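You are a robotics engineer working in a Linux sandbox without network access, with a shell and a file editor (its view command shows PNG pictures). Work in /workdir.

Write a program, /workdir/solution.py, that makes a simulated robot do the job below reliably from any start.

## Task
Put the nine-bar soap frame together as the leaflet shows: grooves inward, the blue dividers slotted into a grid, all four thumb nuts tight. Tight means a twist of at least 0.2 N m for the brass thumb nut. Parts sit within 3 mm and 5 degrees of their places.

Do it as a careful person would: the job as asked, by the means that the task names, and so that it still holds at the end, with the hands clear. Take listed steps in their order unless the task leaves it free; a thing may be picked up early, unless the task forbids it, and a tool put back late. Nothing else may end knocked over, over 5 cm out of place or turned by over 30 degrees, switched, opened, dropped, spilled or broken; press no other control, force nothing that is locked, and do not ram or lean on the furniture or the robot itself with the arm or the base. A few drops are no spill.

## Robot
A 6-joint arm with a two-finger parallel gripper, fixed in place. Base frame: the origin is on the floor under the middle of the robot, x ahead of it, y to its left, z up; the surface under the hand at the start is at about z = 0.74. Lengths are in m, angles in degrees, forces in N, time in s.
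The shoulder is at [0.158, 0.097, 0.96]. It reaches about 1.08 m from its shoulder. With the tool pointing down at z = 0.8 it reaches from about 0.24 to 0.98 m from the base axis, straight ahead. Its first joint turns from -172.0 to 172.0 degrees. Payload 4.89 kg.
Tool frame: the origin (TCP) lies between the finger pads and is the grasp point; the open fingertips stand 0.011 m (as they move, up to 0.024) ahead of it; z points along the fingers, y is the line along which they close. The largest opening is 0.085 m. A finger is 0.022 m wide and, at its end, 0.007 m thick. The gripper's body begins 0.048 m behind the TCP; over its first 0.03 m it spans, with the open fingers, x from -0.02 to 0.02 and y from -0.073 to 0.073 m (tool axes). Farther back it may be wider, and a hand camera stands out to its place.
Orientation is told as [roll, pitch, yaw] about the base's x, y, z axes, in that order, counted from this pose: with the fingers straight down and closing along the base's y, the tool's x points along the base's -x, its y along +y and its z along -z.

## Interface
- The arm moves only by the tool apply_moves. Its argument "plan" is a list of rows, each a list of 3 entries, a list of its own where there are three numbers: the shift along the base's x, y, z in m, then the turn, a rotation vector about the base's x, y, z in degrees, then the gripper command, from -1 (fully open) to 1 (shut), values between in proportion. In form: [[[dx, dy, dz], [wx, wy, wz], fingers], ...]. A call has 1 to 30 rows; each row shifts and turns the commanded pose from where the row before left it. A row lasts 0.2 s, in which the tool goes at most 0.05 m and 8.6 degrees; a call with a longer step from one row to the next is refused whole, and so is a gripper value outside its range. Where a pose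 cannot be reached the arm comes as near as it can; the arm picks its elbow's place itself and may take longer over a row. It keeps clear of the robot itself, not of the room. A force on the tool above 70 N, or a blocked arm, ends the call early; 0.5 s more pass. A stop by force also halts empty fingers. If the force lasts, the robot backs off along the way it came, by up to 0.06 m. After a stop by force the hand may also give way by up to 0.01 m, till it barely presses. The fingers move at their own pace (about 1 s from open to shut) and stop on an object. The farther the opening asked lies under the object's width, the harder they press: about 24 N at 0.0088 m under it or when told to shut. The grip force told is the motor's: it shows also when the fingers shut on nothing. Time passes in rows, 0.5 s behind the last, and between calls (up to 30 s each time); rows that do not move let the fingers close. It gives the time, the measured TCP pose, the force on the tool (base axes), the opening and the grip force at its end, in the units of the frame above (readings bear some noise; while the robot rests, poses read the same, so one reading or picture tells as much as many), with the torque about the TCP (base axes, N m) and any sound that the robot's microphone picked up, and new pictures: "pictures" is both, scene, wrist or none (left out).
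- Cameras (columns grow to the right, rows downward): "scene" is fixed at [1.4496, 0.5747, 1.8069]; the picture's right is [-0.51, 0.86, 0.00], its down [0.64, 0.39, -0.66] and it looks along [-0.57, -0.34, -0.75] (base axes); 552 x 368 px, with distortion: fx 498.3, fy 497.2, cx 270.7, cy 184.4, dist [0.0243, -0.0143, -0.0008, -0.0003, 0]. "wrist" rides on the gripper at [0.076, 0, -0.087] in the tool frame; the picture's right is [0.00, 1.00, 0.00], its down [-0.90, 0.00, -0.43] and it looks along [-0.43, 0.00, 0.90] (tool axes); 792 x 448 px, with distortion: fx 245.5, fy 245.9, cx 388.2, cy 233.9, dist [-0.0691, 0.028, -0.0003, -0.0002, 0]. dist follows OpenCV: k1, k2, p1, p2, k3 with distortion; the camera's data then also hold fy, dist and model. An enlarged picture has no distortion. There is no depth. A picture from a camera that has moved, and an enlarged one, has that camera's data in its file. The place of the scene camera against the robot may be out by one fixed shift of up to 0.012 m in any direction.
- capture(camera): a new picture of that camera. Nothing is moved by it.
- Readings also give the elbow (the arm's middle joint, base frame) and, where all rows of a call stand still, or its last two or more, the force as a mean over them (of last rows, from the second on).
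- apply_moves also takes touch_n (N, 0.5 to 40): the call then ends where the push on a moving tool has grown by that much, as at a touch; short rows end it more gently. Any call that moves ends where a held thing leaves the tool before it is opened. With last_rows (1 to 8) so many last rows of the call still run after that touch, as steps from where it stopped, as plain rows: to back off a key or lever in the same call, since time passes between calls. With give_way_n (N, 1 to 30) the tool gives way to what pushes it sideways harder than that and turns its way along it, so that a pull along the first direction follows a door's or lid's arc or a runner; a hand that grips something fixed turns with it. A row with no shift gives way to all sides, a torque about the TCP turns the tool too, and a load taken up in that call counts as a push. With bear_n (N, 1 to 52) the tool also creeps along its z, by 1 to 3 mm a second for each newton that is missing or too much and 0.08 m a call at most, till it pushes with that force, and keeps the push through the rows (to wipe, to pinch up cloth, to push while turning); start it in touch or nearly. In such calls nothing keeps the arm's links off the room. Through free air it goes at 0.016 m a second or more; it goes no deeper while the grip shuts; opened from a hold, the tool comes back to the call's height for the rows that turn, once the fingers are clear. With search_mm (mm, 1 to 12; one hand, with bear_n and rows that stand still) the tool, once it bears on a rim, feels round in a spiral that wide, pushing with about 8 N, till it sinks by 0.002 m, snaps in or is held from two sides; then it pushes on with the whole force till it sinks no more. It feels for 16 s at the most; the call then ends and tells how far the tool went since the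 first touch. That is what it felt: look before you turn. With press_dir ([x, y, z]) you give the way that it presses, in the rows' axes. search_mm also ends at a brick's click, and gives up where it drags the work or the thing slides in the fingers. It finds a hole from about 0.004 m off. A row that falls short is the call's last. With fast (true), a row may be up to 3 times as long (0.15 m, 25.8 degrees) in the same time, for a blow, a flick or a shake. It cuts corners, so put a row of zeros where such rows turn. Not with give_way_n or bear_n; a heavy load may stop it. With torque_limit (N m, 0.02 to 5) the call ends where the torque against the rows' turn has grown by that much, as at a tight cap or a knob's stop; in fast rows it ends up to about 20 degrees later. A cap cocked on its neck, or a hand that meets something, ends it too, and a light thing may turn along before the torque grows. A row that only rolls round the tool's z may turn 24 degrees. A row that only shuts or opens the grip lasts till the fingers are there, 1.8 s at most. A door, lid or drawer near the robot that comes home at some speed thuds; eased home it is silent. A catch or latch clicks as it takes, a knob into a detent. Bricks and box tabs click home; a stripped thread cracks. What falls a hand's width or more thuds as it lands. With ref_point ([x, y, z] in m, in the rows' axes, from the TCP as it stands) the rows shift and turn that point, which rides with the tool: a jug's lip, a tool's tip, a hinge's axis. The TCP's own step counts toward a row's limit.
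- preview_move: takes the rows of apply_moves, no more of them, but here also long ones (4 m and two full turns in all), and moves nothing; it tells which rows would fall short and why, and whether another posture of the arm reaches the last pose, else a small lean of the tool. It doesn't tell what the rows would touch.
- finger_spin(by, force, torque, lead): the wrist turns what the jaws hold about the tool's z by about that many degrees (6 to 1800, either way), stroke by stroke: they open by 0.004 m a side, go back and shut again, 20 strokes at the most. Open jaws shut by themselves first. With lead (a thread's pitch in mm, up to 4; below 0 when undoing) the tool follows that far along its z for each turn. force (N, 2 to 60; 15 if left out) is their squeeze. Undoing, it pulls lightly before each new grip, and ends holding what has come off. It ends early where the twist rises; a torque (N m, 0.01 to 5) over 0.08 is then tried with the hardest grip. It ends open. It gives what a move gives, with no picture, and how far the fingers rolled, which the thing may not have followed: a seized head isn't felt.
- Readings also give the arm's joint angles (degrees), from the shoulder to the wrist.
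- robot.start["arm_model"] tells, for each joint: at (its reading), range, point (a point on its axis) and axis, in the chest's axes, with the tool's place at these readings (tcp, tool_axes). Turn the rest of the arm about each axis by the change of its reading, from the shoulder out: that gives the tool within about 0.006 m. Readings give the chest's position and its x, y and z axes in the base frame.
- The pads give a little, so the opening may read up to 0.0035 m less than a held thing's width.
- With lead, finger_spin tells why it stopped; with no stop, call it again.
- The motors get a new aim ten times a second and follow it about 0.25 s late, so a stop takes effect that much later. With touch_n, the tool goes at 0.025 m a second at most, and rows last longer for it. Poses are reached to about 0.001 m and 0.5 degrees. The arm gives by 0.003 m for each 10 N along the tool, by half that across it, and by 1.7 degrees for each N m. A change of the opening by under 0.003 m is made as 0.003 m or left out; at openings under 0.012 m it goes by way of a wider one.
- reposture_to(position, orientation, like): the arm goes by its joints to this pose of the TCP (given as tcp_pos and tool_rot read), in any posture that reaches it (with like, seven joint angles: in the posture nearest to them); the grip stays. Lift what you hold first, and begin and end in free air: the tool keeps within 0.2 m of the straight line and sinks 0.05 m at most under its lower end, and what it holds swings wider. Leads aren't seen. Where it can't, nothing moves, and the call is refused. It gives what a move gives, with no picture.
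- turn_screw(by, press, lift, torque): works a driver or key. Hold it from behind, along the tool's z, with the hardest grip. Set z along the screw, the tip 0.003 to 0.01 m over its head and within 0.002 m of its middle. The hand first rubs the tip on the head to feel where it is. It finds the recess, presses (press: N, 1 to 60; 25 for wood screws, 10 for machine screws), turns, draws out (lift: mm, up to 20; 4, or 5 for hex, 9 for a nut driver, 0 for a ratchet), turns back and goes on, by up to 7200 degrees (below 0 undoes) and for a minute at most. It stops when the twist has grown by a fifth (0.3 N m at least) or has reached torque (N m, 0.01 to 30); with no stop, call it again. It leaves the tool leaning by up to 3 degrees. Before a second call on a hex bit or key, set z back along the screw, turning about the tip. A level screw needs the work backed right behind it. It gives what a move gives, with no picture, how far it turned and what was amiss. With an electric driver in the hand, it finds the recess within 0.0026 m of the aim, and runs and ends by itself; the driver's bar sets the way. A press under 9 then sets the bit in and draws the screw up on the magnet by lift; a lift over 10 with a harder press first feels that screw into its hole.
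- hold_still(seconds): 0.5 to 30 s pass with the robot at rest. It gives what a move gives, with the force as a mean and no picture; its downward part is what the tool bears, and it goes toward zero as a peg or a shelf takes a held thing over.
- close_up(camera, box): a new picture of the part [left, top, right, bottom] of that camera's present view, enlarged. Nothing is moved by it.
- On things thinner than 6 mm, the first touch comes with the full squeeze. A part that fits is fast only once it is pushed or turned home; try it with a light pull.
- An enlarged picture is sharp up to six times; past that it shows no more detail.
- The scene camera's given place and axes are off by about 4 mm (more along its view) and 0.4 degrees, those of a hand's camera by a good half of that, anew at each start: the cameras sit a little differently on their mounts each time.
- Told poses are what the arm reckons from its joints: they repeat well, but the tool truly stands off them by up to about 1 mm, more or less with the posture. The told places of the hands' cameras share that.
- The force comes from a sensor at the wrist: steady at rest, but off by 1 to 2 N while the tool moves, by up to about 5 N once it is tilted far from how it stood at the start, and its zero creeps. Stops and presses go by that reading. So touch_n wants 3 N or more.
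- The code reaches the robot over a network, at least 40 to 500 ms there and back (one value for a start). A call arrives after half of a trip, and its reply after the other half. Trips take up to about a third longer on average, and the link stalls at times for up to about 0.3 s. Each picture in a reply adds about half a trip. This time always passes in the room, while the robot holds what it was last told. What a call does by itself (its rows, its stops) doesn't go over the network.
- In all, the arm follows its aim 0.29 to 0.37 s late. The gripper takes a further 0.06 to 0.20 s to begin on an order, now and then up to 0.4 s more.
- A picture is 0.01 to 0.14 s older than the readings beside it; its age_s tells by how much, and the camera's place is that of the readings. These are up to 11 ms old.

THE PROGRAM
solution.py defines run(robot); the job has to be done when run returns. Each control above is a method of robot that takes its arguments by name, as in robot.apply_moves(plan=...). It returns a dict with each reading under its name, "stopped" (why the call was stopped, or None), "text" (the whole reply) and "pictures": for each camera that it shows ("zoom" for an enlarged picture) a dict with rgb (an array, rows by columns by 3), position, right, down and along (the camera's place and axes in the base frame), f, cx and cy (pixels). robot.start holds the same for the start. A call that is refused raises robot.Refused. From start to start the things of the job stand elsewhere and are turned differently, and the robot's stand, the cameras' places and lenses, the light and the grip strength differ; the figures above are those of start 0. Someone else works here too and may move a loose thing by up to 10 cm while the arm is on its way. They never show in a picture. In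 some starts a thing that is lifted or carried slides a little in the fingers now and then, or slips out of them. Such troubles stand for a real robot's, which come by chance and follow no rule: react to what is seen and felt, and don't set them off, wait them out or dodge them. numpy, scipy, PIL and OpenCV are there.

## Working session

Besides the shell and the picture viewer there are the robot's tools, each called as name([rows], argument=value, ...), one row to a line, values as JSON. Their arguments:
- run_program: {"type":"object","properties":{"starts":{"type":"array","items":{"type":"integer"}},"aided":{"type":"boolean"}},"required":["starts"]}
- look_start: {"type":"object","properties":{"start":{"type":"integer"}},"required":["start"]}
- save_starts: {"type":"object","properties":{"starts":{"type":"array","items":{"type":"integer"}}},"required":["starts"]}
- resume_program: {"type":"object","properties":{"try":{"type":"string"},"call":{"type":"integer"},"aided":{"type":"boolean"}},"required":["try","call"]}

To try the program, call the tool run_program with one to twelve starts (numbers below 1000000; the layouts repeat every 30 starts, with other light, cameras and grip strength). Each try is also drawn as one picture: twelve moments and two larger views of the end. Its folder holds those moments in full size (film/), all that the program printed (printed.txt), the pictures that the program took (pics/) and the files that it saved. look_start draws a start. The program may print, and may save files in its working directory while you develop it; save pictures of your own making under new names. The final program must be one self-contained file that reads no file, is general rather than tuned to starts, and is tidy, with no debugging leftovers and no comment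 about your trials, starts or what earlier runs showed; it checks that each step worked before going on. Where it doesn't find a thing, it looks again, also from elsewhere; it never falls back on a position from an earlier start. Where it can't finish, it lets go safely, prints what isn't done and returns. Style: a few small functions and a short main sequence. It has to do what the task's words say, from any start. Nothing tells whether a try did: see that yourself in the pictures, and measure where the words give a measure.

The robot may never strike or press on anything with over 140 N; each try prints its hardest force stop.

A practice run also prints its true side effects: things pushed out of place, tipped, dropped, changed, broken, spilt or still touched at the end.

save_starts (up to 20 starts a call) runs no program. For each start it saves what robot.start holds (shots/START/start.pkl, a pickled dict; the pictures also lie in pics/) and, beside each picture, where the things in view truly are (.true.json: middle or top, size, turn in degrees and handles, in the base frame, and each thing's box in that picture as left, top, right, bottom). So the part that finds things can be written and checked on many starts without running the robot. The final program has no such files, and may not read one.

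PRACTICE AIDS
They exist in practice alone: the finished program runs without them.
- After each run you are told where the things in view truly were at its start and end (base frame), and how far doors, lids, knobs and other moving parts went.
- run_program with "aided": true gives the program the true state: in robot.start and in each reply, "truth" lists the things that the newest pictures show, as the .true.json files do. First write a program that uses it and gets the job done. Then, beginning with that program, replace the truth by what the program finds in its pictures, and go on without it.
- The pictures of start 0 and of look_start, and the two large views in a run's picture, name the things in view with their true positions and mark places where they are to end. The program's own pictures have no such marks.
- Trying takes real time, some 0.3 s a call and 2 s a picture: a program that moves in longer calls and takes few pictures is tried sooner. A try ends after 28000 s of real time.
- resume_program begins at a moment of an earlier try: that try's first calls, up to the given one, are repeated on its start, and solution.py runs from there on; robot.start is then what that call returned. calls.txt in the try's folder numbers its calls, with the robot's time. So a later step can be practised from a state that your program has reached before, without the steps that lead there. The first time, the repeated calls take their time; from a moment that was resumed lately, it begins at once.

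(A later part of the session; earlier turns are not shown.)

```bash
cd /workdir/dev; cat p1_geom.py p2_shapes.py p3_vision.py
```

```text
"""Assembles the nine-bar soap frame: long walls, end walls, dividers, thumb nuts.

Every part is found by fitting its known edges to camera pictures. Poses are 4x4 matrices in the
robot's base frame; a part's own frame lies in the middle of its top face, x along its length and
y toward its grooves.
"""
from dataclasses import dataclass
from itertools import product

import cv2
import numpy as np
from scipy.ndimage import gaussian_filter1d, map_coordinates
from scipy.spatial import cKDTree
from scipy.spatial.transform import Rotation

MM = 0.001
TABLE_Z = 0.74
UP = np.array([0.0, 0.0, 1.0])


# ---------------------------------------------------------------- poses

def pose(position=(0, 0, 0), turn=(0, 0, 0)):
    """The pose with this position and this rotation vector in degrees."""
    matrix = np.eye(4)
    matrix[:3, :3] = Rotation.from_rotvec(turn, degrees=True).as_matrix()
    matrix[:3, 3] = position
    return matrix


def level(x, y, z, yaw=0.0):
    return pose((x, y, z), (0, 0, yaw))


def moved(matrix, shift, turn=(0, 0, 0)):
    """The pose shifted, and turned about its own origin, along the base's axes."""
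    return pose(place_of(matrix) + shift, turn) @ pose(-place_of(matrix)) @ matrix


def place_of(matrix):
    return matrix[:3, 3]


def turn_of(matrix):
    return Rotation.from_matrix(matrix[:3, :3]).as_rotvec(degrees=True)


def yaw_of(matrix):
    return np.degrees(np.arctan2(matrix[1, 0], matrix[0, 0]))


def tilt_of(matrix):
    return np.degrees(np.arccos(np.clip(abs(matrix[2, 2]), 0, 1)))


def carry(matrix, points):
    return np.asarray(points) @ matrix[:3, :3].T + matrix[:3, 3]


def inverse(matrix):
    return np.linalg.inv(matrix)


def unit(vectors):
    return vectors / (np.linalg.norm(vectors, axis=-1, keepdims=True) + 1e-12)


def dot(a, b):
    return np.sum(a * b, axis=-1)


def through(corners, step):
    """Points, at most a step apart, along the line through the corners."""
    corners = np.asarray(corners, float)
    return np.vstack([np.linspace(a, b, int(np.linalg.norm(b - a) / step) + 2) for a, b in zip(corners, corners[1:])])


def wrapped(angle, period=360.0):
    return (angle + period / 2) % period - period / 2


@dataclass
class Box:
    """A solid block: the pose of its middle and its half sizes."""
    pose: np.ndarray
    half: np.ndarray

    def distance(self, points):
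        beyond = np.abs(carry(inverse(self.pose), points)) - self.half
        return np.linalg.norm(np.maximum(beyond, 0), axis=-1) + np.minimum(beyond.max(axis=-1), 0)

    def hides(self, eye, points):
        """Which of the points lie behind the block, seen from the eye."""
        back = inverse(self.pose)
        start = carry(back, eye)
        ray = carry(back, points) - start + 1e-12
        ends = np.stack([(-self.half - start) / ray, (self.half - start) / ray])
        enter, leave = ends.min(axis=0).max(axis=-1), ends.max(axis=0).min(axis=-1)
        return (enter < leave) & (leave > 0) & (enter < 1 - 4 * MM / np.linalg.norm(ray, axis=-1))


def block(frame, xs, ys, zs):
    """The block that spans these ranges, in mm, along the axes of the frame."""
    spans = np.array([xs, ys, zs]) * MM
    return Box(frame @ pose(spans.mean(axis=1)), np.abs(spans[:, 1] - spans[:, 0]) / 2)


# ---------------------------------------------------------------- the parts of the kit (mm)

STUDS = [(x, y) for x in (-131, 131) for y in (-88, 88)]
STUD_HEIGHT, THREAD, PITCH = 62, 6.5, 1.0
TIGHT = 0.3  # N m: half as much again as a thumb nut needs
BRIGHT, DARK = (0.33, 0.34, 0.33), (-0.33, -0.34, -0.33)
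PALE_BLUE, BLUE, BRASS, PINK = (-0.25, 0.25, 1.0), (-1.0, 0.0, 1.0), (0.8, 0.5, -1.0), (1.0, -2.0, 1.0)


def edge(a, b, rounding=0.0, face=UP):
    """Sample rows [point, direction, outward, face normal, rounding] of the edge from a to b.

    The face lies to the left of the edge, seen along its normal from outside.
    """
    a, b = np.array(a, float), np.array(b, float)
    count = max(4, int(np.linalg.norm(b - a) / 3))
    along = unit(b - a)
    points = a + np.linspace(0, 1, count + 2)[1:-1, None] * (b - a)
    rest = np.concatenate([along, np.cross(along, face), face, [rounding * MM]])
    return np.hstack([points * MM, np.tile(rest, (count, 1))])


def outline(corners, rounding=0.0):
    """The edges of a top face with these corners, given anticlockwise."""
    return np.vstack([edge((*a, 0), (*b, 0), rounding) for a, b in zip(corners, corners[1:] + corners[:1])])


def circle(centre, radius, count, rounding=0.0, hole=False, face=UP):
    angles = np.linspace(0, 2 * np.pi, count, endpoint=False)
    spokes = np.stack([np.cos(angles), np.sin(angles), 0 * angles], axis=1)
    outward = -spokes if hole else spokes
    return np.hstack([(centre + radius * spokes) * MM, np.cross(face, outward), outward,
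                      np.tile([*face, rounding * MM], (count, 1))])


def strip_top(left, right, left_rounding, right_rounding):
    """The edges of a stretch of a divider's top between two chamfered ends."""
    return np.vstack([edge((left + 2, -1.5, 0), (right - 2, -1.5, 0), 0.2),
                      edge((right - 2, 1.5, 0), (left + 2, 1.5, 0), 0.2),
                      edge((right, -1.5, 0), (right, 1.5, 0), right_rounding),
                      edge((left, 1.5, 0), (left, -1.5, 0), left_rounding)])


def rectangle(left, right, width):
    return [(left, -width / 2), (right, -width / 2), (right, width / 2), (left, width / 2)]


def grooved(length, width, grooves):
    """The corners of a wall's top, with grooves (middle, width, depth) in its +y side."""
    corners = rectangle(-length / 2, length / 2, width)
    for middle, wide, deep in sorted(grooves + [(-m, w, d) for m, w, d in grooves], reverse=True):
        corners[-1:-1] = [(middle + wide / 2, width / 2), (middle + wide / 2, width / 2 - deep),
                          (middle - wide / 2, width / 2 - deep), (middle - wide / 2, width / 2)]
    return corners


@dataclass(eq=False)
class Shape:
    """A kind of part.

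    Each of its colours weighs the channels so that it may be brighter than what borders it. rest is the
    height of its top as it waits on the table, and entry how far it goes down from first meeting the frame.
    """
    name: str
    size: tuple
    colours: tuple
    edges: np.ndarray
    rest: float
    seats: list = ()
    entry: float = 0.0


def opposite_seats(x, y, z, yaw):
    return [level(0, 0, 0, side) @ level(x * MM, y * MM, z * MM, yaw) for side in (0, 180)]


BASE = Shape("frame base", (290, 200, 16), (DARK,),
             np.vstack([outline(rectangle(-145, 145, 200), 1.0),
                        *(circle((x, y, STUD_HEIGHT), 2.0, 16, hole=True) for x, y in STUDS)]), 16)
LONG_WALL = Shape("long wall", (290, 20, 50), (BRIGHT,),
                  np.vstack([outline(grooved(290, 20, [(112.5, 16.5, 5), (35, 4.6, 4)]), 0.4),
                             *(circle((x, 0, 0), 3.75, 16, hole=True) for x in (-131, 131))]),
                  50, opposite_seats(0, -88, 50, 0), 62)
END_WALL = Shape("end wall", (164, 15, 50), (BRIGHT,), outline(grooved(164, 15, [(26, 4.6, 4)]), 0.4),
                 50, opposite_seats(112.5, 0, 50, 90), 50)
LONG_DIVIDER = Shape("long divider", (216, 3, 64), (PALE_BLUE, BLUE),
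                     np.vstack([strip_top(-108, -37.3, 3, 2.2), strip_top(-32.7, 32.7, 2.2, 2.2),
                                strip_top(37.3, 108, 2.2, 3)]), 72, opposite_seats(0, -26, 64, 0), 50)
SHORT_DIVIDER = Shape("short divider", (162, 3, 64), (PALE_BLUE, BLUE), strip_top(-81, 81, 3, 3),
                      72, opposite_seats(35, 0, 64, 90), 64)
NUT = Shape("thumb nut", (26, 26, 16), (BRASS, BRIGHT),
            np.vstack([circle((0, 0, 0), 12.7, 48, 1.4), circle((0, 0, 0), 3.3, 24, hole=True)]),
            16, [level(x * MM, y * MM, 66 * MM) for x, y in STUDS], 12)
LEAFLET_FOOT = Shape("leaflet's foot", (420, 2, 2), (BRIGHT,), edge((-210, 0, 0), (210, 0, 0)), 0)
LEAFLET = Shape("leaflet", (500, 297, 2), (), None, 0)
LEAFLET_SLOPE, SOAP_HEIGHT = 63, 60

WALLS, DIVIDERS = (LONG_WALL, END_WALL), (LONG_DIVIDER, SHORT_DIVIDER)
KIT = (*WALLS, *DIVIDERS, NUT)


@dataclass(eq=False)
class Part:
    """A thing of the kit.

    While it is held, grip is its pose in the tool's frame and home the pose it was taken from.
    Once it has been fitted, seat is its pose on the base.
    """
    shape: Shape
    pose: np.ndarray
    grip: np.ndarray = None
    home: np.ndarray = None
    seat: np.ndarray = None

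    def box(self):
        length, width, height = self.shape.size
        return block(self.pose, (-length / 2, length / 2), (-width / 2, width / 2), (-height, 0))

    def top(self, step=3):
        """A grid of points on its top face."""
        xs, ys = (np.linspace(-size / 2, size / 2, int(size / step) + 2) * MM for size in self.shape.size[:2])
        return carry(self.pose, list(product(xs, ys, [0])))

    def corners(self, margin, heights=(0,)):
        """The corners of its top face, widened by the margin, at these heights over it (mm)."""
        xs, ys = ((-size / 2 - margin, size / 2 + margin) for size in self.shape.size[:2])
        return carry(self.pose, np.array(list(product(xs, ys, heights))) * MM)
# ---------------------------------------------------------------- fitting edges to pictures

class View:
    """A picture with its camera; mount is the correction of the camera's told pose."""

    def __init__(self, picture, mount=None, blockers=()):
        self.image = np.asarray(picture["rgb"], np.float32)
        self.told = np.eye(4)
        self.told[:3, :3] = Rotation.from_matrix(
            np.column_stack([picture[axis] for axis in ("right", "down", "along")])).as_matrix()
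        self.told[:3, 3] = picture["position"]
        self.mount = np.eye(4) if mount is None else mount
        self.focal = np.array([picture["f"], picture.get("fy", picture["f"])])
        self.centre = np.array([picture["cx"], picture["cy"]]) - 0.5
        self.lens = picture.get("dist", np.zeros(5))
        self.blockers = list(blockers)

    @property
    def pose(self):
        return self.told @ self.mount

    def pixels(self, points):
        local = carry(inverse(self.pose), points)
        depth = np.maximum(local[..., 2], 1e-3)
        x, y = np.clip(local[..., 0] / depth, -3, 3), np.clip(local[..., 1] / depth, -3, 3)
        k1, k2, p1, p2, k3 = self.lens
        r2 = x * x + y * y
        inner = np.minimum(r2, 3.5)
        gain = 1 + inner * (k1 + inner * (k2 + inner * k3))
        bent = np.stack([x * gain + 2 * p1 * x * y + p2 * (r2 + 2 * x * x),
                         y * gain + 2 * p2 * x * y + p1 * (r2 + 2 * y * y)], axis=-1)
        return self.centre + self.focal * bent

    def shows(self, points, others=()):
        pixels = self.pixels(points)
        shown = np.all((pixels > 3) & (pixels < np.array(self.image.shape[1::-1]) - 4), axis=-1)
        for box in [*self.blockers, *others]:
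            shown &= ~box.hides(place_of(self.pose), points)
        return shown


def seen_edges(view, part, others):
    """The part's edge samples in this view: points in its frame, pixels, and pixels per m outward."""
    points, along, outward, face, rounding = np.split(part.shape.edges, [3, 6, 9, 12], axis=1)
    ray = unit(carry(inverse(part.pose), place_of(view.pose)) - points)
    across = unit(np.cross(along, ray))
    flank = dot(ray, outward) > 0
    points = points - rounding * (outward + face) + rounding * np.where(flank[:, None], unit(outward + face), across)
    placed = carry(part.pose, points)
    keep = view.shows(placed, others) & (dot(ray, face) > 0.15) & ~(flank & (rounding[:, 0] > 0.9 * MM))
    pixels = view.pixels(placed)
    tangent = unit(view.pixels(carry(part.pose, points + 0.1 * MM * along)) - pixels)
    step = (view.pixels(carry(part.pose, points + 0.1 * MM * across)) - pixels) / (0.1 * MM)
    step -= dot(step, tangent)[:, None] * tangent
    return points[keep], pixels[keep], step[keep]


def edge_profiles(view, colour, pixels, normals, offsets):
    """How steeply the colour falls at these offsets, in pixels, across each edge sample."""
    grey = view.image @ np.float32(colour)
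    line = pixels[:, None] + offsets[:, None] * normals[:, None]
    aside = normals[:, None, ::-1] * (1, -1)
    values = np.mean([map_coordinates(grey, (line + k * aside).T[::-1], order=1, mode="nearest").T
                      for k in (-1, 0, 1)], axis=0)
    return -2 * gaussian_filter1d(values, 1.6, axis=1, order=1, mode="nearest")


def find_edges(view, part, others, reach):
    """Where the picture has the part's edges, searched within reach (m) of where they should be."""
    points, pixels, step = seen_edges(view, part, others)
    if len(points) == 0:
        return points, pixels, step, np.zeros(0)
    normals, span = unit(step), np.maximum(np.linalg.norm(step, axis=1) * reach, 1.5)[:, None]
    offsets = np.arange(-np.ceil(span.max()) - 1, np.ceil(span.max()) + 1.1, 0.5)
    fall = np.max([edge_profiles(view, colour, pixels, normals, offsets) for colour in part.shape.colours], axis=0)
    left, middle, right = fall[:, :-2], fall[:, 1:-1], fall[:, 2:]
    peaks = (middle >= left) & (middle > right) & (np.abs(offsets[1:-1]) <= span)
    merit = np.where(peaks, np.sqrt(np.maximum(middle, 0)) * (1 - 0.6 * (offsets[1:-1] / span) ** 2), 0)
    rows, best = np.arange(len(points)), merit.argmax(axis=1)
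    left, middle, right = left[rows, best], middle[rows, best], right[rows, best]
    offset = offsets[best + 1] + 0.25 * (left - right) / np.minimum(left - 2 * middle + right, -1e-6)
    trust = np.where(merit[rows, best] > 0, np.clip((middle - 1.5) / 5, 0, 1), 0)
    return points, pixels + np.clip(offset, -span[:, 0], span[:, 0])[:, None] * normals, step, trust


def nudge(change):
    """The small pose given as three shifts in mm and three turns in degrees."""
    return pose(change[:3] * MM, change[3:])


def change_of(matrix):
    return np.concatenate([place_of(matrix) / MM, turn_of(matrix)])


def edge_equations(view, part, others, reach):
    """Misfits in mm, their weights, and their slopes for a nudge of the part and of the camera."""
    points, found, step, trust = find_edges(view, part, others, reach)
    placed, gauge = carry(part.pose, points), step / (dot(step, step)[:, None] * MM)
    pixels = view.pixels(placed)
    misfit = dot(found - pixels, gauge)
    slope = np.stack([dot(view.pixels(placed + 0.01 * MM * axis) - pixels, gauge) / 0.01 for axis in np.eye(3)], axis=1)
    slopes = []
    for frame in (part.pose, view.pose):
        local = slope @ frame[:3, :3]
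        slopes.append(np.hstack([local, np.radians(np.cross(carry(inverse(frame), placed) / MM, local))]))
    pixel_size = np.linalg.norm(gauge, axis=1)
    limit = np.maximum(reach / MM, 1.2 * pixel_size)
    weight = trust * np.maximum(1 - (misfit / limit) ** 2, 0) ** 2
    return misfit, weight, 1 / (0.3 ** 2 + pixel_size ** 2), slopes[0], -slopes[1]


def fit(views, parts, spread, reach=2 * MM, others=(), calibrate=False):
    """Moves the parts, as one rigid body, onto their edges in the views.

    spread tells how far (mm and degrees, about the first part's axes) they may lie from their present
    pose. With calibrate the camera's mount is fitted too. Returns the share of edge samples that match,
    among the lengthwise or the crosswise ones, whichever is less.
    """
    start, mount = parts[0].pose, views[0].mount
    prior = 1 / np.concatenate([spread, [3, 3, 3, 0.4, 0.4, 0.4] if calibrate else [1e-4] * 6]) ** 2
    for now in np.geomspace(reach, 0.5 * MM, 6)[[0, 0, 1, 2, 3, 4, 5, 5]]:
        normal = np.diag(prior)
        pull = -prior * np.concatenate([change_of(inverse(start) @ parts[0].pose),
                                        change_of(inverse(mount) @ views[0].mount)])
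        matches, crosswise = [], []
        for view, part in product(views, parts):
            hiding = [*others, *(other.box() for other in parts if other is not part)]
            misfit, weight, sharpness, of_part, of_camera = edge_equations(view, part, hiding, now)
            slopes = np.hstack([of_part @ adjoint(inverse(part.pose) @ parts[0].pose), of_camera])
            normal += slopes.T @ (slopes * (weight * sharpness)[:, None])
            pull += slopes.T @ (misfit * weight * sharpness)
            matches.extend(weight > 0.2)
            crosswise.extend(np.abs(of_part[:, 0]) > np.abs(of_part[:, 1]))
        change = np.linalg.solve(normal, pull)
        motion = parts[0].pose @ nudge(change[:6]) @ inverse(parts[0].pose)
        for part in parts:
            part.pose = motion @ part.pose
        for view in views if calibrate else ():
            view.mount = view.mount @ nudge(change[6:])
    matches, crosswise = np.array(matches, bool), np.array(crosswise, bool)
    return min(matches[group].sum() / max(group.sum(), 4) for group in (crosswise, ~crosswise))


def adjoint(matrix):
    """Tells a nudge about one frame as a nudge about another; matrix is the first seen from the second."""
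    rotation = matrix[:3, :3]
    lever = np.radians(np.cross(place_of(matrix) / MM, rotation.T).T)
    return np.block([[rotation, lever], [np.zeros((3, 3)), rotation]])


# ---------------------------------------------------------------- searching pictures for a part

def grid_about(centre, half, step, z):
    offsets = np.arange(-round(half / step), round(half / step) + 1) * step
    xs, ys = np.meshgrid(centre[0] + offsets, centre[1] + offsets)
    return np.stack([xs, ys, np.full_like(xs, z)], axis=-1)


def from_above(view, points):
    """The view's colours at a grid of points."""
    pixels = view.pixels(points).astype(np.float32)
    shrink = np.linalg.norm(np.diff(pixels[len(pixels) // 2], axis=0), axis=1)[len(pixels) // 2]
    image = cv2.GaussianBlur(view.image, (0, 0), max(0.4 * shrink, 0.3))
    return cv2.remap(image, pixels[..., 0], pixels[..., 1], cv2.INTER_LINEAR)


def edge_field(views, colour, points, others):
    """For a level grid of points: the direction in which the colour falls there, up to length 1."""
    total, count = 0, 0
    for view in views:
        grey = cv2.GaussianBlur(from_above(view, points) @ np.float32(colour), (0, 0), 0.8)
        fall = -np.stack(np.gradient(grey)[::-1], axis=-1)
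        shown = view.shows(points, others)[..., None]
        total = total + shown * fall / (np.linalg.norm(fall, axis=-1, keepdims=True) + 4)
        count = count + shown
    return np.float32(total / np.maximum(count, 1))


def edge_stencil(edges, yaw, step):
    """A two-channel kernel that averages an edge field along these edges, turned by yaw."""
    edges, turn = edges[edges[:, 2] == 0], level(0, 0, 0, yaw)[:2, :2]
    spots, outward = edges[:, :2] @ turn.T / step, edges[:, 6:8] @ turn.T
    half = np.ceil(np.abs(spots).max(axis=0)).astype(int) + 1
    stencil = np.zeros((2 * half[1] + 1, 2 * half[0] + 1, 2), np.float32)
    low = np.floor(spots).astype(int)
    for corner in product((0, 1), repeat=2):
        share = np.prod(1 - np.abs(spots - low - corner), axis=1, keepdims=True)
        np.add.at(stencil, tuple((low + corner + half).T[::-1]), share * outward / len(edges))
    return stencil


def search(views, shape, centre, half, step, z=None, others=(), yaws=None, most=6):
    """The likeliest level poses of a shape within half (m) of the centre, as (score, Part), best first."""
    z = TABLE_Z + shape.rest * MM if z is None else z
    radius = shape.size[0] * MM / 2
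    points = grid_about(centre, half + radius, step, z)
    field = edge_field(views, shape.colours[0], points, others)
    if yaws is None:
        yaws = [0.0] if shape is NUT else np.arange(0, 180, np.degrees(1.5 * step / radius))
    best, best_yaw = np.full(points.shape[:2], -1.0), np.zeros(points.shape[:2])
    for yaw in yaws:
        stencil = edge_stencil(shape.edges, yaw, step)
        score = sum(cv2.filter2D(field[..., k], -1, stencil[..., k], borderType=cv2.BORDER_CONSTANT) for k in (0, 1))
        best_yaw[score > best] = yaw
        best = np.maximum(best, score)
    best[np.abs(points[..., :2] - centre[:2]).max(axis=-1) > half] = -1
    found = []
    while len(found) < most and best.max() > 0:
        spot = np.unravel_index(best.argmax(), best.shape)
        part = Part(shape, level(*points[spot], best_yaw[spot]))
        found.append((best[spot], part))
        best[part.box().distance(points) < 12 * MM] = -1
    return found
```

```bash
cd /workdir/dev; cat p4_arm.py p5_cam.py p6_plan.py
```

```text
# ---------------------------------------------------------------- the arm

POINTING_DOWN = pose(turn=(0, 180, 0))
UPPER_ARM, FOREARM, WRIST_ASIDE, WRIST_AHEAD, HAND_LENGTH = 0.425, 0.392, 0.134, 0.1, 0.242
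LINK_RADIUS, ROLL_RANGE = 0.042, 169
TRAVEL_Z = 0.91
OVER_LEAFLET_Z = 1.08


def hand_down(position, yaw, lean=(0, 0, 0)):
    """The tool's pose with the fingers down, turned by yaw and then leant by a rotation vector."""
    return pose(position, lean) @ level(0, 0, 0, yaw) @ POINTING_DOWN


def yaw_and_lean(tool):
    axis = np.cross(-UP, tool[:3, 2])
    lean = unit(axis) * tilt_of(tool)
    return yaw_of(pose(turn=-lean) @ tool @ POINTING_DOWN), lean


@dataclass
class Posture:
    """How the arm stands for a pose of the tool."""
    slack: float
    swing: float
    roll: float
    links: np.ndarray

    def is_possible(self):
        return 5 * MM < self.slack < 0.62 and abs(self.swing) < 165 and abs(self.roll) < ROLL_RANGE

    def ease(self):
        return self.is_possible(), -abs(self.roll)


class Arm:
    """Moves the robot and keeps its last readings."""

    def __init__(self, robot):
        self.robot, self.reply = robot, robot.start
        self.shoulder = np.add(robot.start["chest position"], robot.start["arm_model"]["point"][0])
        self.aim, self.opening = self.tool, 0.03

    @property
    def tool(self):
        turn = Rotation.from_euler("xyz", self.reply["tool_rot"], degrees=True).as_rotvec(degrees=True)
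        return pose(self.reply["tcp_pos"], turn) @ POINTING_DOWN

    @property
    def width(self):
        return self.reply["grip_width"]

    def posture(self, tool):
        """The reach left over, the first and last joint's angles, and points along the forearm and wrist."""
        ahead, fingers = tool[:3, 2], tool[:3, 1]
        centre = place_of(tool) - HAND_LENGTH * ahead
        x, y, _ = centre - self.shoulder
        swing = np.arctan2(y, x) - np.arcsin(min(WRIST_ASIDE / np.hypot(x, y), 1))
        aside = np.array([-np.sin(swing), np.cos(swing), 0])
        outward = unit(np.cross(ahead, aside))
        knee = centre - WRIST_AHEAD * outward
        hinge = knee - WRIST_ASIDE * aside
        span = np.linalg.norm(hinge - self.shoulder)
        line = (hinge - self.shoulder) / span
        foot = (span ** 2 + UPPER_ARM ** 2 - FOREARM ** 2) / (2 * span)
        elbow = self.shoulder + foot * line + np.sqrt(max(UPPER_ARM ** 2 - foot ** 2, 0)) * np.cross(line, aside)
        roll = np.arctan2(fingers @ outward, fingers @ np.cross(outward, ahead))
        links = through([elbow, hinge, knee - 0.15 * aside, knee, centre, centre + 0.14 * ahead], 0.02)
        return Posture(UPPER_ARM + FOREARM - span, np.degrees(swing), np.degrees(roll), links)

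    def within_reach(self, tool):
        """The pose, drawn toward the shoulder and turned as far as the arm needs."""
        while self.posture(tool).slack < 10 * MM:
            tool = moved(tool, 3 * MM * unit((self.shoulder - place_of(tool)) * (1, 1, 0)))
        roll = self.posture(tool).roll
        return tool @ pose(turn=(0, 0, np.clip(roll, -ROLL_RANGE, ROLL_RANGE) - roll))

    def path(self, start, goal, step, turn_step):
        """Poses along a straight line; the hand turns the way round that its last joint allows."""
        ends = []
        for tool in (start, goal):
            (yaw, lean), posture = yaw_and_lean(tool), self.posture(tool)
            free_yaw = posture.swing - posture.roll
            ends.append(np.array([*place_of(tool), free_yaw + wrapped(yaw - free_yaw), *lean]))
        change = ends[1] - ends[0]
        count = max(np.linalg.norm(change[:3]) / step, (abs(change[3]) + np.linalg.norm(change[4:])) / turn_step)
        return [hand_down(v[:3], v[3], v[4:]) for v in np.linspace(*ends, int(count) + 2)[1:]]

    def follow(self, poses, **options):
        """Goes through the poses, one a row. Returns why it stopped early, or None."""
        for first in range(0, len(poses), 30):
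            rows = []
            for goal in poses[first:first + 30]:
                shift = np.round(place_of(goal) - place_of(self.aim), 4)
                turn = np.round(turn_of(goal @ inverse(self.aim)), 2)
                rows.append([shift.tolist(), turn.tolist(), float(np.clip(1 - self.opening / 0.0425, -1, 1))])
                self.aim = moved(self.aim, shift, turn)
            self.reply = self.robot.apply_moves(plan=rows, **options)
            if self.reply["stopped"]:
                self.aim = self.tool
                return self.reply["stopped"]
        return None

    def move(self, *goals, step=0.04, turn_step=8.0, **options):
        poses = [self.aim]
        for goal in goals:
            poses += self.path(poses[-1], goal, step, turn_step)
        stopped = self.follow(poses[1:] + 2 * poses[-1:], **options)
        if np.linalg.norm(place_of(self.aim) - place_of(self.tool)) > 2 * MM and not options:
            self.aim = self.tool
        return stopped

    def settle(self, goal, tolerance=(0.2, 0.2, 1.0, 0.11, 0.11, 0.11)):
        """Brings the tool to the goal within the tolerance (mm and degrees, in its own axes).

        The motors make no step under 1 mm or half a degree, and so each move ends a little off, by
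        chance. An axis that is off is stepped away and back till it lands well; the others stay put.
        """
        self.move(goal)
        for attempt in range(24):
            off = change_of(inverse(goal) @ self.tool)
            wrong = np.abs(off) > np.multiply(tolerance, 1 + attempt / 24)
            if not wrong.any():
                break
            aim = self.aim @ nudge(-0.3 * off * wrong)
            away = aim @ nudge(np.multiply(wrong, (2, 2, -2, 1.1, 1.1, 1.1)) * (1 + attempt * 0.13 % 0.5))
            self.follow([moved(away, 4 * MM * wrong[4] * UP), aim, aim, aim])
        note('settle', attempt, off)  #DBG

    def set_opening(self, opening):
        self.opening = opening
        return self.follow([self.aim])

    def rise_to(self, height, step=0.04):
        """Goes up to this height: straight, as far as the arm reaches."""
        way = max(height - self.aim[2, 3], 0)
        rises = [*np.linspace(0, way, int(way / step) + 2)[1:], way, way]
        self.follow([self.within_reach(moved(self.aim, rise * UP)) for rise in rises])

    def press(self, force):
        """Pushes along the fingers with this force, giving way to the sides."""
        self.follow(20 * [self.aim], bear_n=force, give_way_n=2)
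        self.aim = self.tool
        note('press', self.reply['tcp_pos'], self.reply['ft_force'], self.reply['stopped'])  #DBG

    def spin(self, degrees, torque):
        """Screws on what stands between the fingers. Tells whether the twist rose to the torque."""
        self.reply = self.robot.finger_spin(by=degrees, force=15, torque=torque, lead=PITCH)
        self.aim, self.opening = self.tool, self.width
        note('spin', degrees, torque, self.reply['fingers rolled'], self.reply['strokes'], self.reply['stopped'], self.reply['tcp_pos'], self.reply['tool_rot'], self.width)  #DBG
        return "torque" in (self.reply["stopped"] or "")


# ---------------------------------------------------------------- the hand's camera

class Eye:
    """The camera on the hand, with the correction of its mount."""

    def __init__(self, arm):
        self.arm, self.mount = arm, np.eye(4)
        self.picture = arm.robot.start["pictures"]["wrist"]
        self.seat = inverse(arm.tool) @ View(self.picture).told

    def tool_in(self, view):
        return view.told @ inverse(self.seat)

    def look(self, points=None):
        """An enlarged picture of these points, or of all that lies ahead of the fingers."""
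        height, width = self.picture["rgb"].shape[:2]
        box = np.array([0, 0, width, 0.8 * height])
        if points is not None:
            plain = View(self.picture, self.mount)
            plain.told = self.arm.tool @ self.seat
            pixels = plain.pixels(points)
            low, high = np.clip([pixels.min(axis=0) - 12, pixels.max(axis=0) + 12], box[:2], box[2:])
            size = np.maximum(high - low, (width / 6, height / 6))
            corner = np.clip((low + high - size) / 2, 0, (width, height) - size)
            box = np.concatenate([corner, corner + size])
        reply = self.arm.robot.close_up(camera="wrist", box=[int(v) for v in box])
        view = View(reply["pictures"]["zoom"], self.mount)
        # The camera's told place is not quite in step with the tool's; what counts is the tool's.
        view.told = moved(view.told, place_of(self.arm.tool) - place_of(self.tool_in(view)))
        view.blockers = hand_blocks(self.tool_in(view), self.arm.width)
        return view


def hand_blocks(tool, opening):
    """Blocks that cover the gripper."""
    gap, tip = opening / MM / 2, 25
    blocks = [block(tool, (-24, 24), (-75, 75), (-75, -45))]
    for side in (-1, 1):
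        blocks += [block(tool, (-13, 13), (side * (gap - 1), side * (gap + 11)), (-20, tip)),
                   block(tool, (-21, 21), (side * max(gap - 12, 0), side * (gap + 42)), (-45, -14))]
    return blocks


# ---------------------------------------------------------------- choosing a grasp

GRASP_DEPTH = {LONG_WALL: 10, END_WALL: 10, LONG_DIVIDER: 8, SHORT_DIVIDER: 8, NUT: -12}
LIFT = 0.065


def fingertip(gap):
    """How far (mm) the fingertips stand ahead of the TCP when each is this far from the middle."""
    return np.sqrt(57 ** 2 - (gap - 5) ** 2) - 32.5


def hand_points(opening):
    """Points on the outside of the gripper and its camera, in the tool's frame."""
    gap = opening / MM / 2
    tip = fingertip(gap)
    finger = through([(11, gap, tip), (11, gap + 7, tip), (11, gap + 13, tip - 37), (20, gap + 31, tip - 48),
                      (20, gap + 31, tip - 58), (20, 68, -75), (38, 45, -95)], 4)
    camera = list(product(range(56, 100, 8), range(-32, 40, 8), [-72]))
    return np.vstack([camera, *(finger * (x, y, 1) for x in (-1, -0.5, 0, 0.5, 1) for y in (-1, 1))]) * MM


@dataclass
class Grasp:
    """The tool's pose and opening for taking a part, and how far it is from a plain grasp."""
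    tool: np.ndarray
    opening: float
    cost: float

    def backed(self, distance):
        return self.tool @ pose((0, 0, -distance))


def grasp_of(part, yaw, along=0, tip=0, rake=0):
    """The grasp from above, shifted along the part, leant across it by tip and along it by rake.

    A tipped grasp hooks the part's upper edge, and the closing fingers tip the part over into line.
    """
    half, angle = part.shape.size[1] / 2, np.radians(abs(tip))
    depth = GRASP_DEPTH[part.shape] - 0.4 * abs(tip) - 0.2 * abs(rake)
    aside = 0.25 * abs(tip)
    gap = max(half + aside + 6, (2 * half + 4 + (22 + depth) * np.sin(angle)) / np.cos(angle) - half - aside)
    side = np.sign(tip)
    hand = (level(0, 0, 0, yaw) @ pose((along * MM, side * half * MM, 0), (tip, 0, 0))
            @ pose((0, -side * (half + aside) * MM, -depth * MM), (0, rake, 0)) @ POINTING_DOWN)
    note_choice = (yaw, along, tip, rake)  #DBG
    grasp = Grasp(part.pose @ hand, 2 * gap * MM, abs(tip) + 0.7 * abs(rake) + 0.2 * abs(along))  #DBG
    grasp.choice = note_choice  #DBG
    return grasp  #DBG
    return Grasp(part.pose @ hand, 2 * gap * MM, abs(tip) + 0.7 * abs(rake) + 0.2 * abs(along))


def grasps_of(part):
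    if part.shape is NUT:
        choices = product(range(0, 360, 15), [0], [0], range(-35, 36, 5))
    elif part.shape in WALLS:
        choices = product((0, 180), range(-45, 46, 15), range(-44, 45, 4), range(-30, 31, 6))
    else:
        choices = product((0, 180), [-15 if part.shape is LONG_DIVIDER else 0], [0], range(-21, 22, 3))
    return [grasp_of(part, *choice) for choice in choices]


def clearance(arm, tool, opening, obstacles):
    """How far the hand and the wrist keep from a tree of obstacle points and from the table."""
    hand = carry(tool, hand_points(opening))
    return min(obstacles.query(hand, distance_upper_bound=0.02)[0].min(), 3 * (hand[:, 2].min() - TABLE_Z),
               obstacles.query(arm.posture(tool).links, distance_upper_bound=0.07)[0].min() - LINK_RADIUS - 5 * MM)


def best_grasp(arm, grasps, obstacles):
    """The cheapest grasp that the arm reaches, with a price on tight spots, or None."""
    best, least = None, np.inf
    for grasp in sorted(grasps, key=lambda grasp: grasp.cost):
        if grasp.cost >= least:
            break
        tools = [grasp.backed(distance) for distance in (0, 0.03, LIFT)]
        if all(arm.posture(tool).is_possible() for tool in tools):
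            room = min(clearance(arm, tool, grasp.opening, obstacles) for tool in tools) / MM
            grasp.cost += 0.5 * max(12 - room, 0) + 10 * max(6 - room, 0)
            if grasp.cost < least:
                best, least = grasp, grasp.cost
                best.room = room  #DBG
    return best
```

```bash
cd /workdir/dev; cat p7_bench.py
```

```text
# ---------------------------------------------------------------- what lies on the table

ON_TABLE = (5, 5, 0.01, 0.01, 0.01, 3)
ANY_WAY = (2, 2, 3, 1, 2, 1)
MATCH = 0.4


class Trouble(Exception):
    """A step did not work."""


def best_way_round(views, part, others=(), reach=4 * MM):
    """Fits a part that stands on the table; a wall is tried with its grooves to either side."""
    ways = [Part(part.shape, part.pose @ level(0, 0, 0, yaw)) for yaw in ((0, 180) if part.shape in WALLS else (0,))]
    matches = [fit(views, [way], ON_TABLE, reach, others) for way in ways]
    part.pose = ways[np.argmax(matches)].pose
    return max(matches)


def mottle(view, base):
    """How uneven the picture is where the base's plain dark top would be."""
    shades = from_above(view, carry(base.pose, grid_about((0, 0), 0.08, 0.01, 0))).mean(axis=-1)
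    return shades.std() / shades.mean()


def soap_points(views, centre, others):
    """Points on top of the pink soap bars that lie about the kit."""
    top = grid_about(centre, 0.6, 4 * MM, TABLE_Z + SOAP_HEIGHT * MM)
    pink, other = False, False
    for view, points in product(views, (top, top - (SOAP_HEIGHT - 5) * MM * UP)):
        colours, shown = from_above(view, points), view.shows(points, others)
        is_pink = colours @ np.float32(PINK) > 0.07 * colours.sum(axis=-1) + 5
        pink, other = pink | (shown & is_pink & (points is top)), other | (shown & ~is_pink)
    return top[pink & ~other]


def find_leaflet(views, base):
    """The leaflet's face, which leans back from its foot beside the base, in a list; or an empty list."""
    found = []
    for side in (0, 180):
        spot = base.pose @ level(0, 0, 0, side) @ pose((0, 0.28, 0))
        found += search(views, LEAFLET_FOOT, place_of(spot), 0.15, 3 * MM, others=[base.box()],
                        yaws=yaw_of(spot) + np.arange(-16, 17), most=1)
    found.sort(key=lambda hit: -hit[0])
    note('leaflet', [(round(float(f[0]), 2), show(f[1].pose @ pose((0, .0965, 0)))) for f in found])  #DBG
    face = pose(turn=(LEAFLET_SLOPE, 0, 0)) @ pose((0, LEAFLET.size[1] * MM / 2, 0))
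    return [Part(LEAFLET, foot.pose @ face) for _, foot in found[:1]]


class Bench:
    """The base, the parts fitted to it, the parts that wait, and what else stands in the way."""

    def __init__(self, robot):
        self.arm = Arm(robot)
        self.eye = Eye(self.arm)
        self.base, self.fitted, self.loose, self.held = None, [], [], None
        self.leaflet, self.soap = [], np.zeros((0, 3))

    @property
    def frame(self):
        return [self.base, *self.fitted]

    def free_seats(self, shape):
        return [seat for seat in shape.seats if not any(part.seat is seat for part in self.fitted)]

    def waiting(self, shape):
        return [part for part in self.loose if part.shape is shape]

    def missing(self, shape):
        in_hand = self.held is not None and self.held.shape is shape
        return len(self.free_seats(shape)) - len(self.waiting(shape)) - in_hand

    def boxes(self, but=None):
        return [part.box() for part in self.frame + self.loose if part is not but]

    def obstacles(self, but=None):
        studs = [(x * MM, y * MM, z * MM) for x, y in STUDS for z in range(2, STUD_HEIGHT + 1, 3)]
        tops = [part.top() for part in self.frame + self.loose + self.leaflet if part is not but]
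        return cKDTree(np.vstack([self.soap, carry(self.base.pose, studs), *tops]))

    def travel(self, goal):
        """Goes up to a safe height, across, and down to the goal."""
        arm = self.arm
        height = max(TRAVEL_Z, min(arm.aim[2, 3], goal[2, 3]))
        corners = [arm.within_reach(moved(tool, (height - tool[2, 3]) * UP))
                   for tool in (arm.aim, goal) if tool[2, 3] < height - MM]
        if stopped := arm.move(*corners, goal):
            raise Trouble(f"the arm was stopped on its way: {stopped}")

    def look(self, points=None):
        """A picture from the hand, in which what it holds counts as blocking the view."""
        view = self.eye.look(points)
        if self.held:
            view.blockers.append(Part(self.held.shape, self.arm.tool @ self.held.grip).box())
        return view

    def looks_from(self, stations, z, points=None):
        """Pictures from over these stations (x, y and the hand's yaw, along the base's axes)."""
        swing = self.arm.posture(hand_down(place_of(self.base.pose), 0)).swing
        base = level(*place_of(self.base.pose), swing + wrapped(yaw_of(self.base.pose) - swing, 180))
        if self.arm.posture(self.arm.aim).roll > 0:
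            stations = stations[::-1]
        views = []
        for x, y, yaw in stations:
            self.travel(self.arm.within_reach(hand_down((*carry(base, (x, y, 0))[:2], z), yaw_of(base) + yaw)))
            views.append(self.look(points))
        return views

    def overview(self, x=0.0, y=0.0):
        return self.looks_from([(x, y, 90), (x, y, 0), (x, y, -90)], OVER_LEAFLET_Z)

    def frame_points(self):
        return self.base.corners(5, (0, STUD_HEIGHT))

    def find_base(self):
        """Finds the base in the scene's picture, and then from above. Returns the views from above, or None."""
        scene = View(self.arm.robot.capture(camera="scene")["pictures"]["scene"])
        hits = search([scene], BASE, self.arm.shoulder + (0.25, 0, 0), 0.9, 6 * MM)
        guesses = [part for _, part in sorted(hits, key=lambda hit: mottle(scene, hit[1]) - hit[0])]
        for self.base in ([self.base] if self.base else []) + guesses:
            views = self.overview()
            for _, self.base in search(views[-1:], BASE, place_of(self.base.pose), 0.13, 3 * MM, most=1):
                if fit(views[-1:], [self.base], (5, 5, 5, 0.01, 0.01, 3), 5 * MM) > MATCH:
                    self.base.pose[2, 3] = TABLE_Z + BASE.rest * MM
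                    return views
        return None

    def calibrate(self, high):
        """Fits the mount of the hand's camera to these views of the base and to closer ones."""
        low = self.looks_from([(0.04, 0, 90), (-0.02, 0, 0), (-0.04, 0, -90)], TRAVEL_Z, self.frame_points())
        for reach in (8 * MM, 2 * MM):
            fit(high + low, [self.base], ON_TABLE, reach, calibrate=True)
        match = min(fit([view], [Part(BASE, self.base.pose)], [0.1] * 6) for view in high + low)
        note('calibrated', round(match, 2), show(self.base.pose), change_of(low[0].mount))  #DBG
        self.eye.mount = low[0].mount if match > 0.25 else np.eye(4)
        return match > 0.25

    def survey(self):
        """Finds the base, calibrates the hand's camera on it, and finds all the rest."""
        for _ in range(3):
            self.arm.rise_to(OVER_LEAFLET_Z)
            if (views := self.find_base()) and self.calibrate(views):
                self.leaflet = find_leaflet(views, self.base)
                return self.take_stock(views)
        raise Trouble("the frame's base was not found")

    def take_stock(self, overview):
        """Finds the loose parts anew. While some are missing it also looks from all round the base."""
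        self.loose = []
        for station in [None, (0.25, 0), (-0.25, 0), (0, 0.2), (0, -0.2)]:
            views = self.overview(*station) if station else overview
            for shape in KIT:
                self.find_loose(views, shape)
            if not any(self.missing(shape) > (shape in DIVIDERS and bool(self.waiting(shape))) for shape in KIT):
                break
        self.soap = soap_points(overview, place_of(self.base.pose), self.boxes())

    def find_loose(self, views, shape):
        """Adds the parts of this shape that the views show and that aren't known yet."""
        if (missing := self.missing(shape)) <= 0:
            return
        centre, screen, found = place_of(self.eye.tool_in(views[0])), [part.box() for part in self.leaflet], []
        for score, part in search(views, shape, centre, 0.48, 2 * MM, others=screen, most=14):
            if all(other.box().distance(part.top(10)).min() > 2 * MM for other in self.fitted + self.loose):
                found.append((score + best_way_round(views, part, self.boxes()), part))
        found.sort(key=lambda hit: -hit[0])
        note('search', shape.name, [(round(float(score), 2), show(part.pose)) for score, part in found[:missing + 1]])  #DBG
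        self.loose += [part for score, part in found[:missing] if score > (1.0 if shape is LONG_WALL else 1.33)]

    def refit_frame(self, views):
        """Follows the frame as a whole and then each part in its play. Tells whether it is still there."""
        before = self.base.pose  #DBG
        match = fit(views, self.frame, (3, 3, 0.5, 0.02, 0.02, 1), 3 * MM, [part.box() for part in self.loose])
        note('frame', round(match, 2), change_of(inverse(before) @ self.base.pose))  #DBG
        for part in self.fitted if match > MATCH else ():
            before = part.pose  #DBG
            fit(views, [part], (0.5, 0.5, 0.05, 0.01, 0.01, 0.2), 1.5 * MM, self.boxes(but=part))
            note('   ', part.shape.name, change_of(inverse(before) @ part.pose)[[0, 1, 5]], change_of(inverse(self.base.pose @ part.seat) @ part.pose)[[0, 1, 2, 5]])  #DBG
        return match > MATCH

    def shift_frame(self, motion):
        for part in self.frame:
            part.pose = motion @ part.pose

    def find_frame(self, views):
        """Follows the frame to where it now stands, even if it has been moved."""
        mark = (self.fitted or [self.base])[0]
        last = mark.pose
        if self.refit_frame(views):
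            return
        for _, guess in search(views, mark.shape, place_of(last), 0.15, 3 * MM, z=last[2, 3],
                               yaws=yaw_of(last) + np.arange(-45, 46)):
            self.shift_frame(guess.pose @ inverse(mark.pose))
            if self.refit_frame(views):
                return
        self.shift_frame(last @ inverse(mark.pose))
        raise Trouble("the frame is not to be seen")

    def seat_pose(self, shape, seat):
        """Where a part belongs: its ends follow the grooves of the walls as these really stand."""
        place = self.base.pose @ seat
        guides = [part for part in self.fitted if part.shape is (END_WALL if shape is LONG_DIVIDER else LONG_WALL)]
        if shape in (LONG_WALL, NUT):
            return place
        ends = []
        for end in carry(place, [(side * shape.size[0] * MM / 2, 0, 0) for side in (-1, 1)]):
            guide = min(guides, key=lambda part: part.box().distance(end))
            ends.append(carry(guide.pose @ inverse(self.base.pose @ guide.seat), end))
        x, y, _ = ends[1] - ends[0]
        return level(*np.mean(ends, axis=0)[:2], place[2, 3], np.degrees(np.arctan2(y, x)))
```

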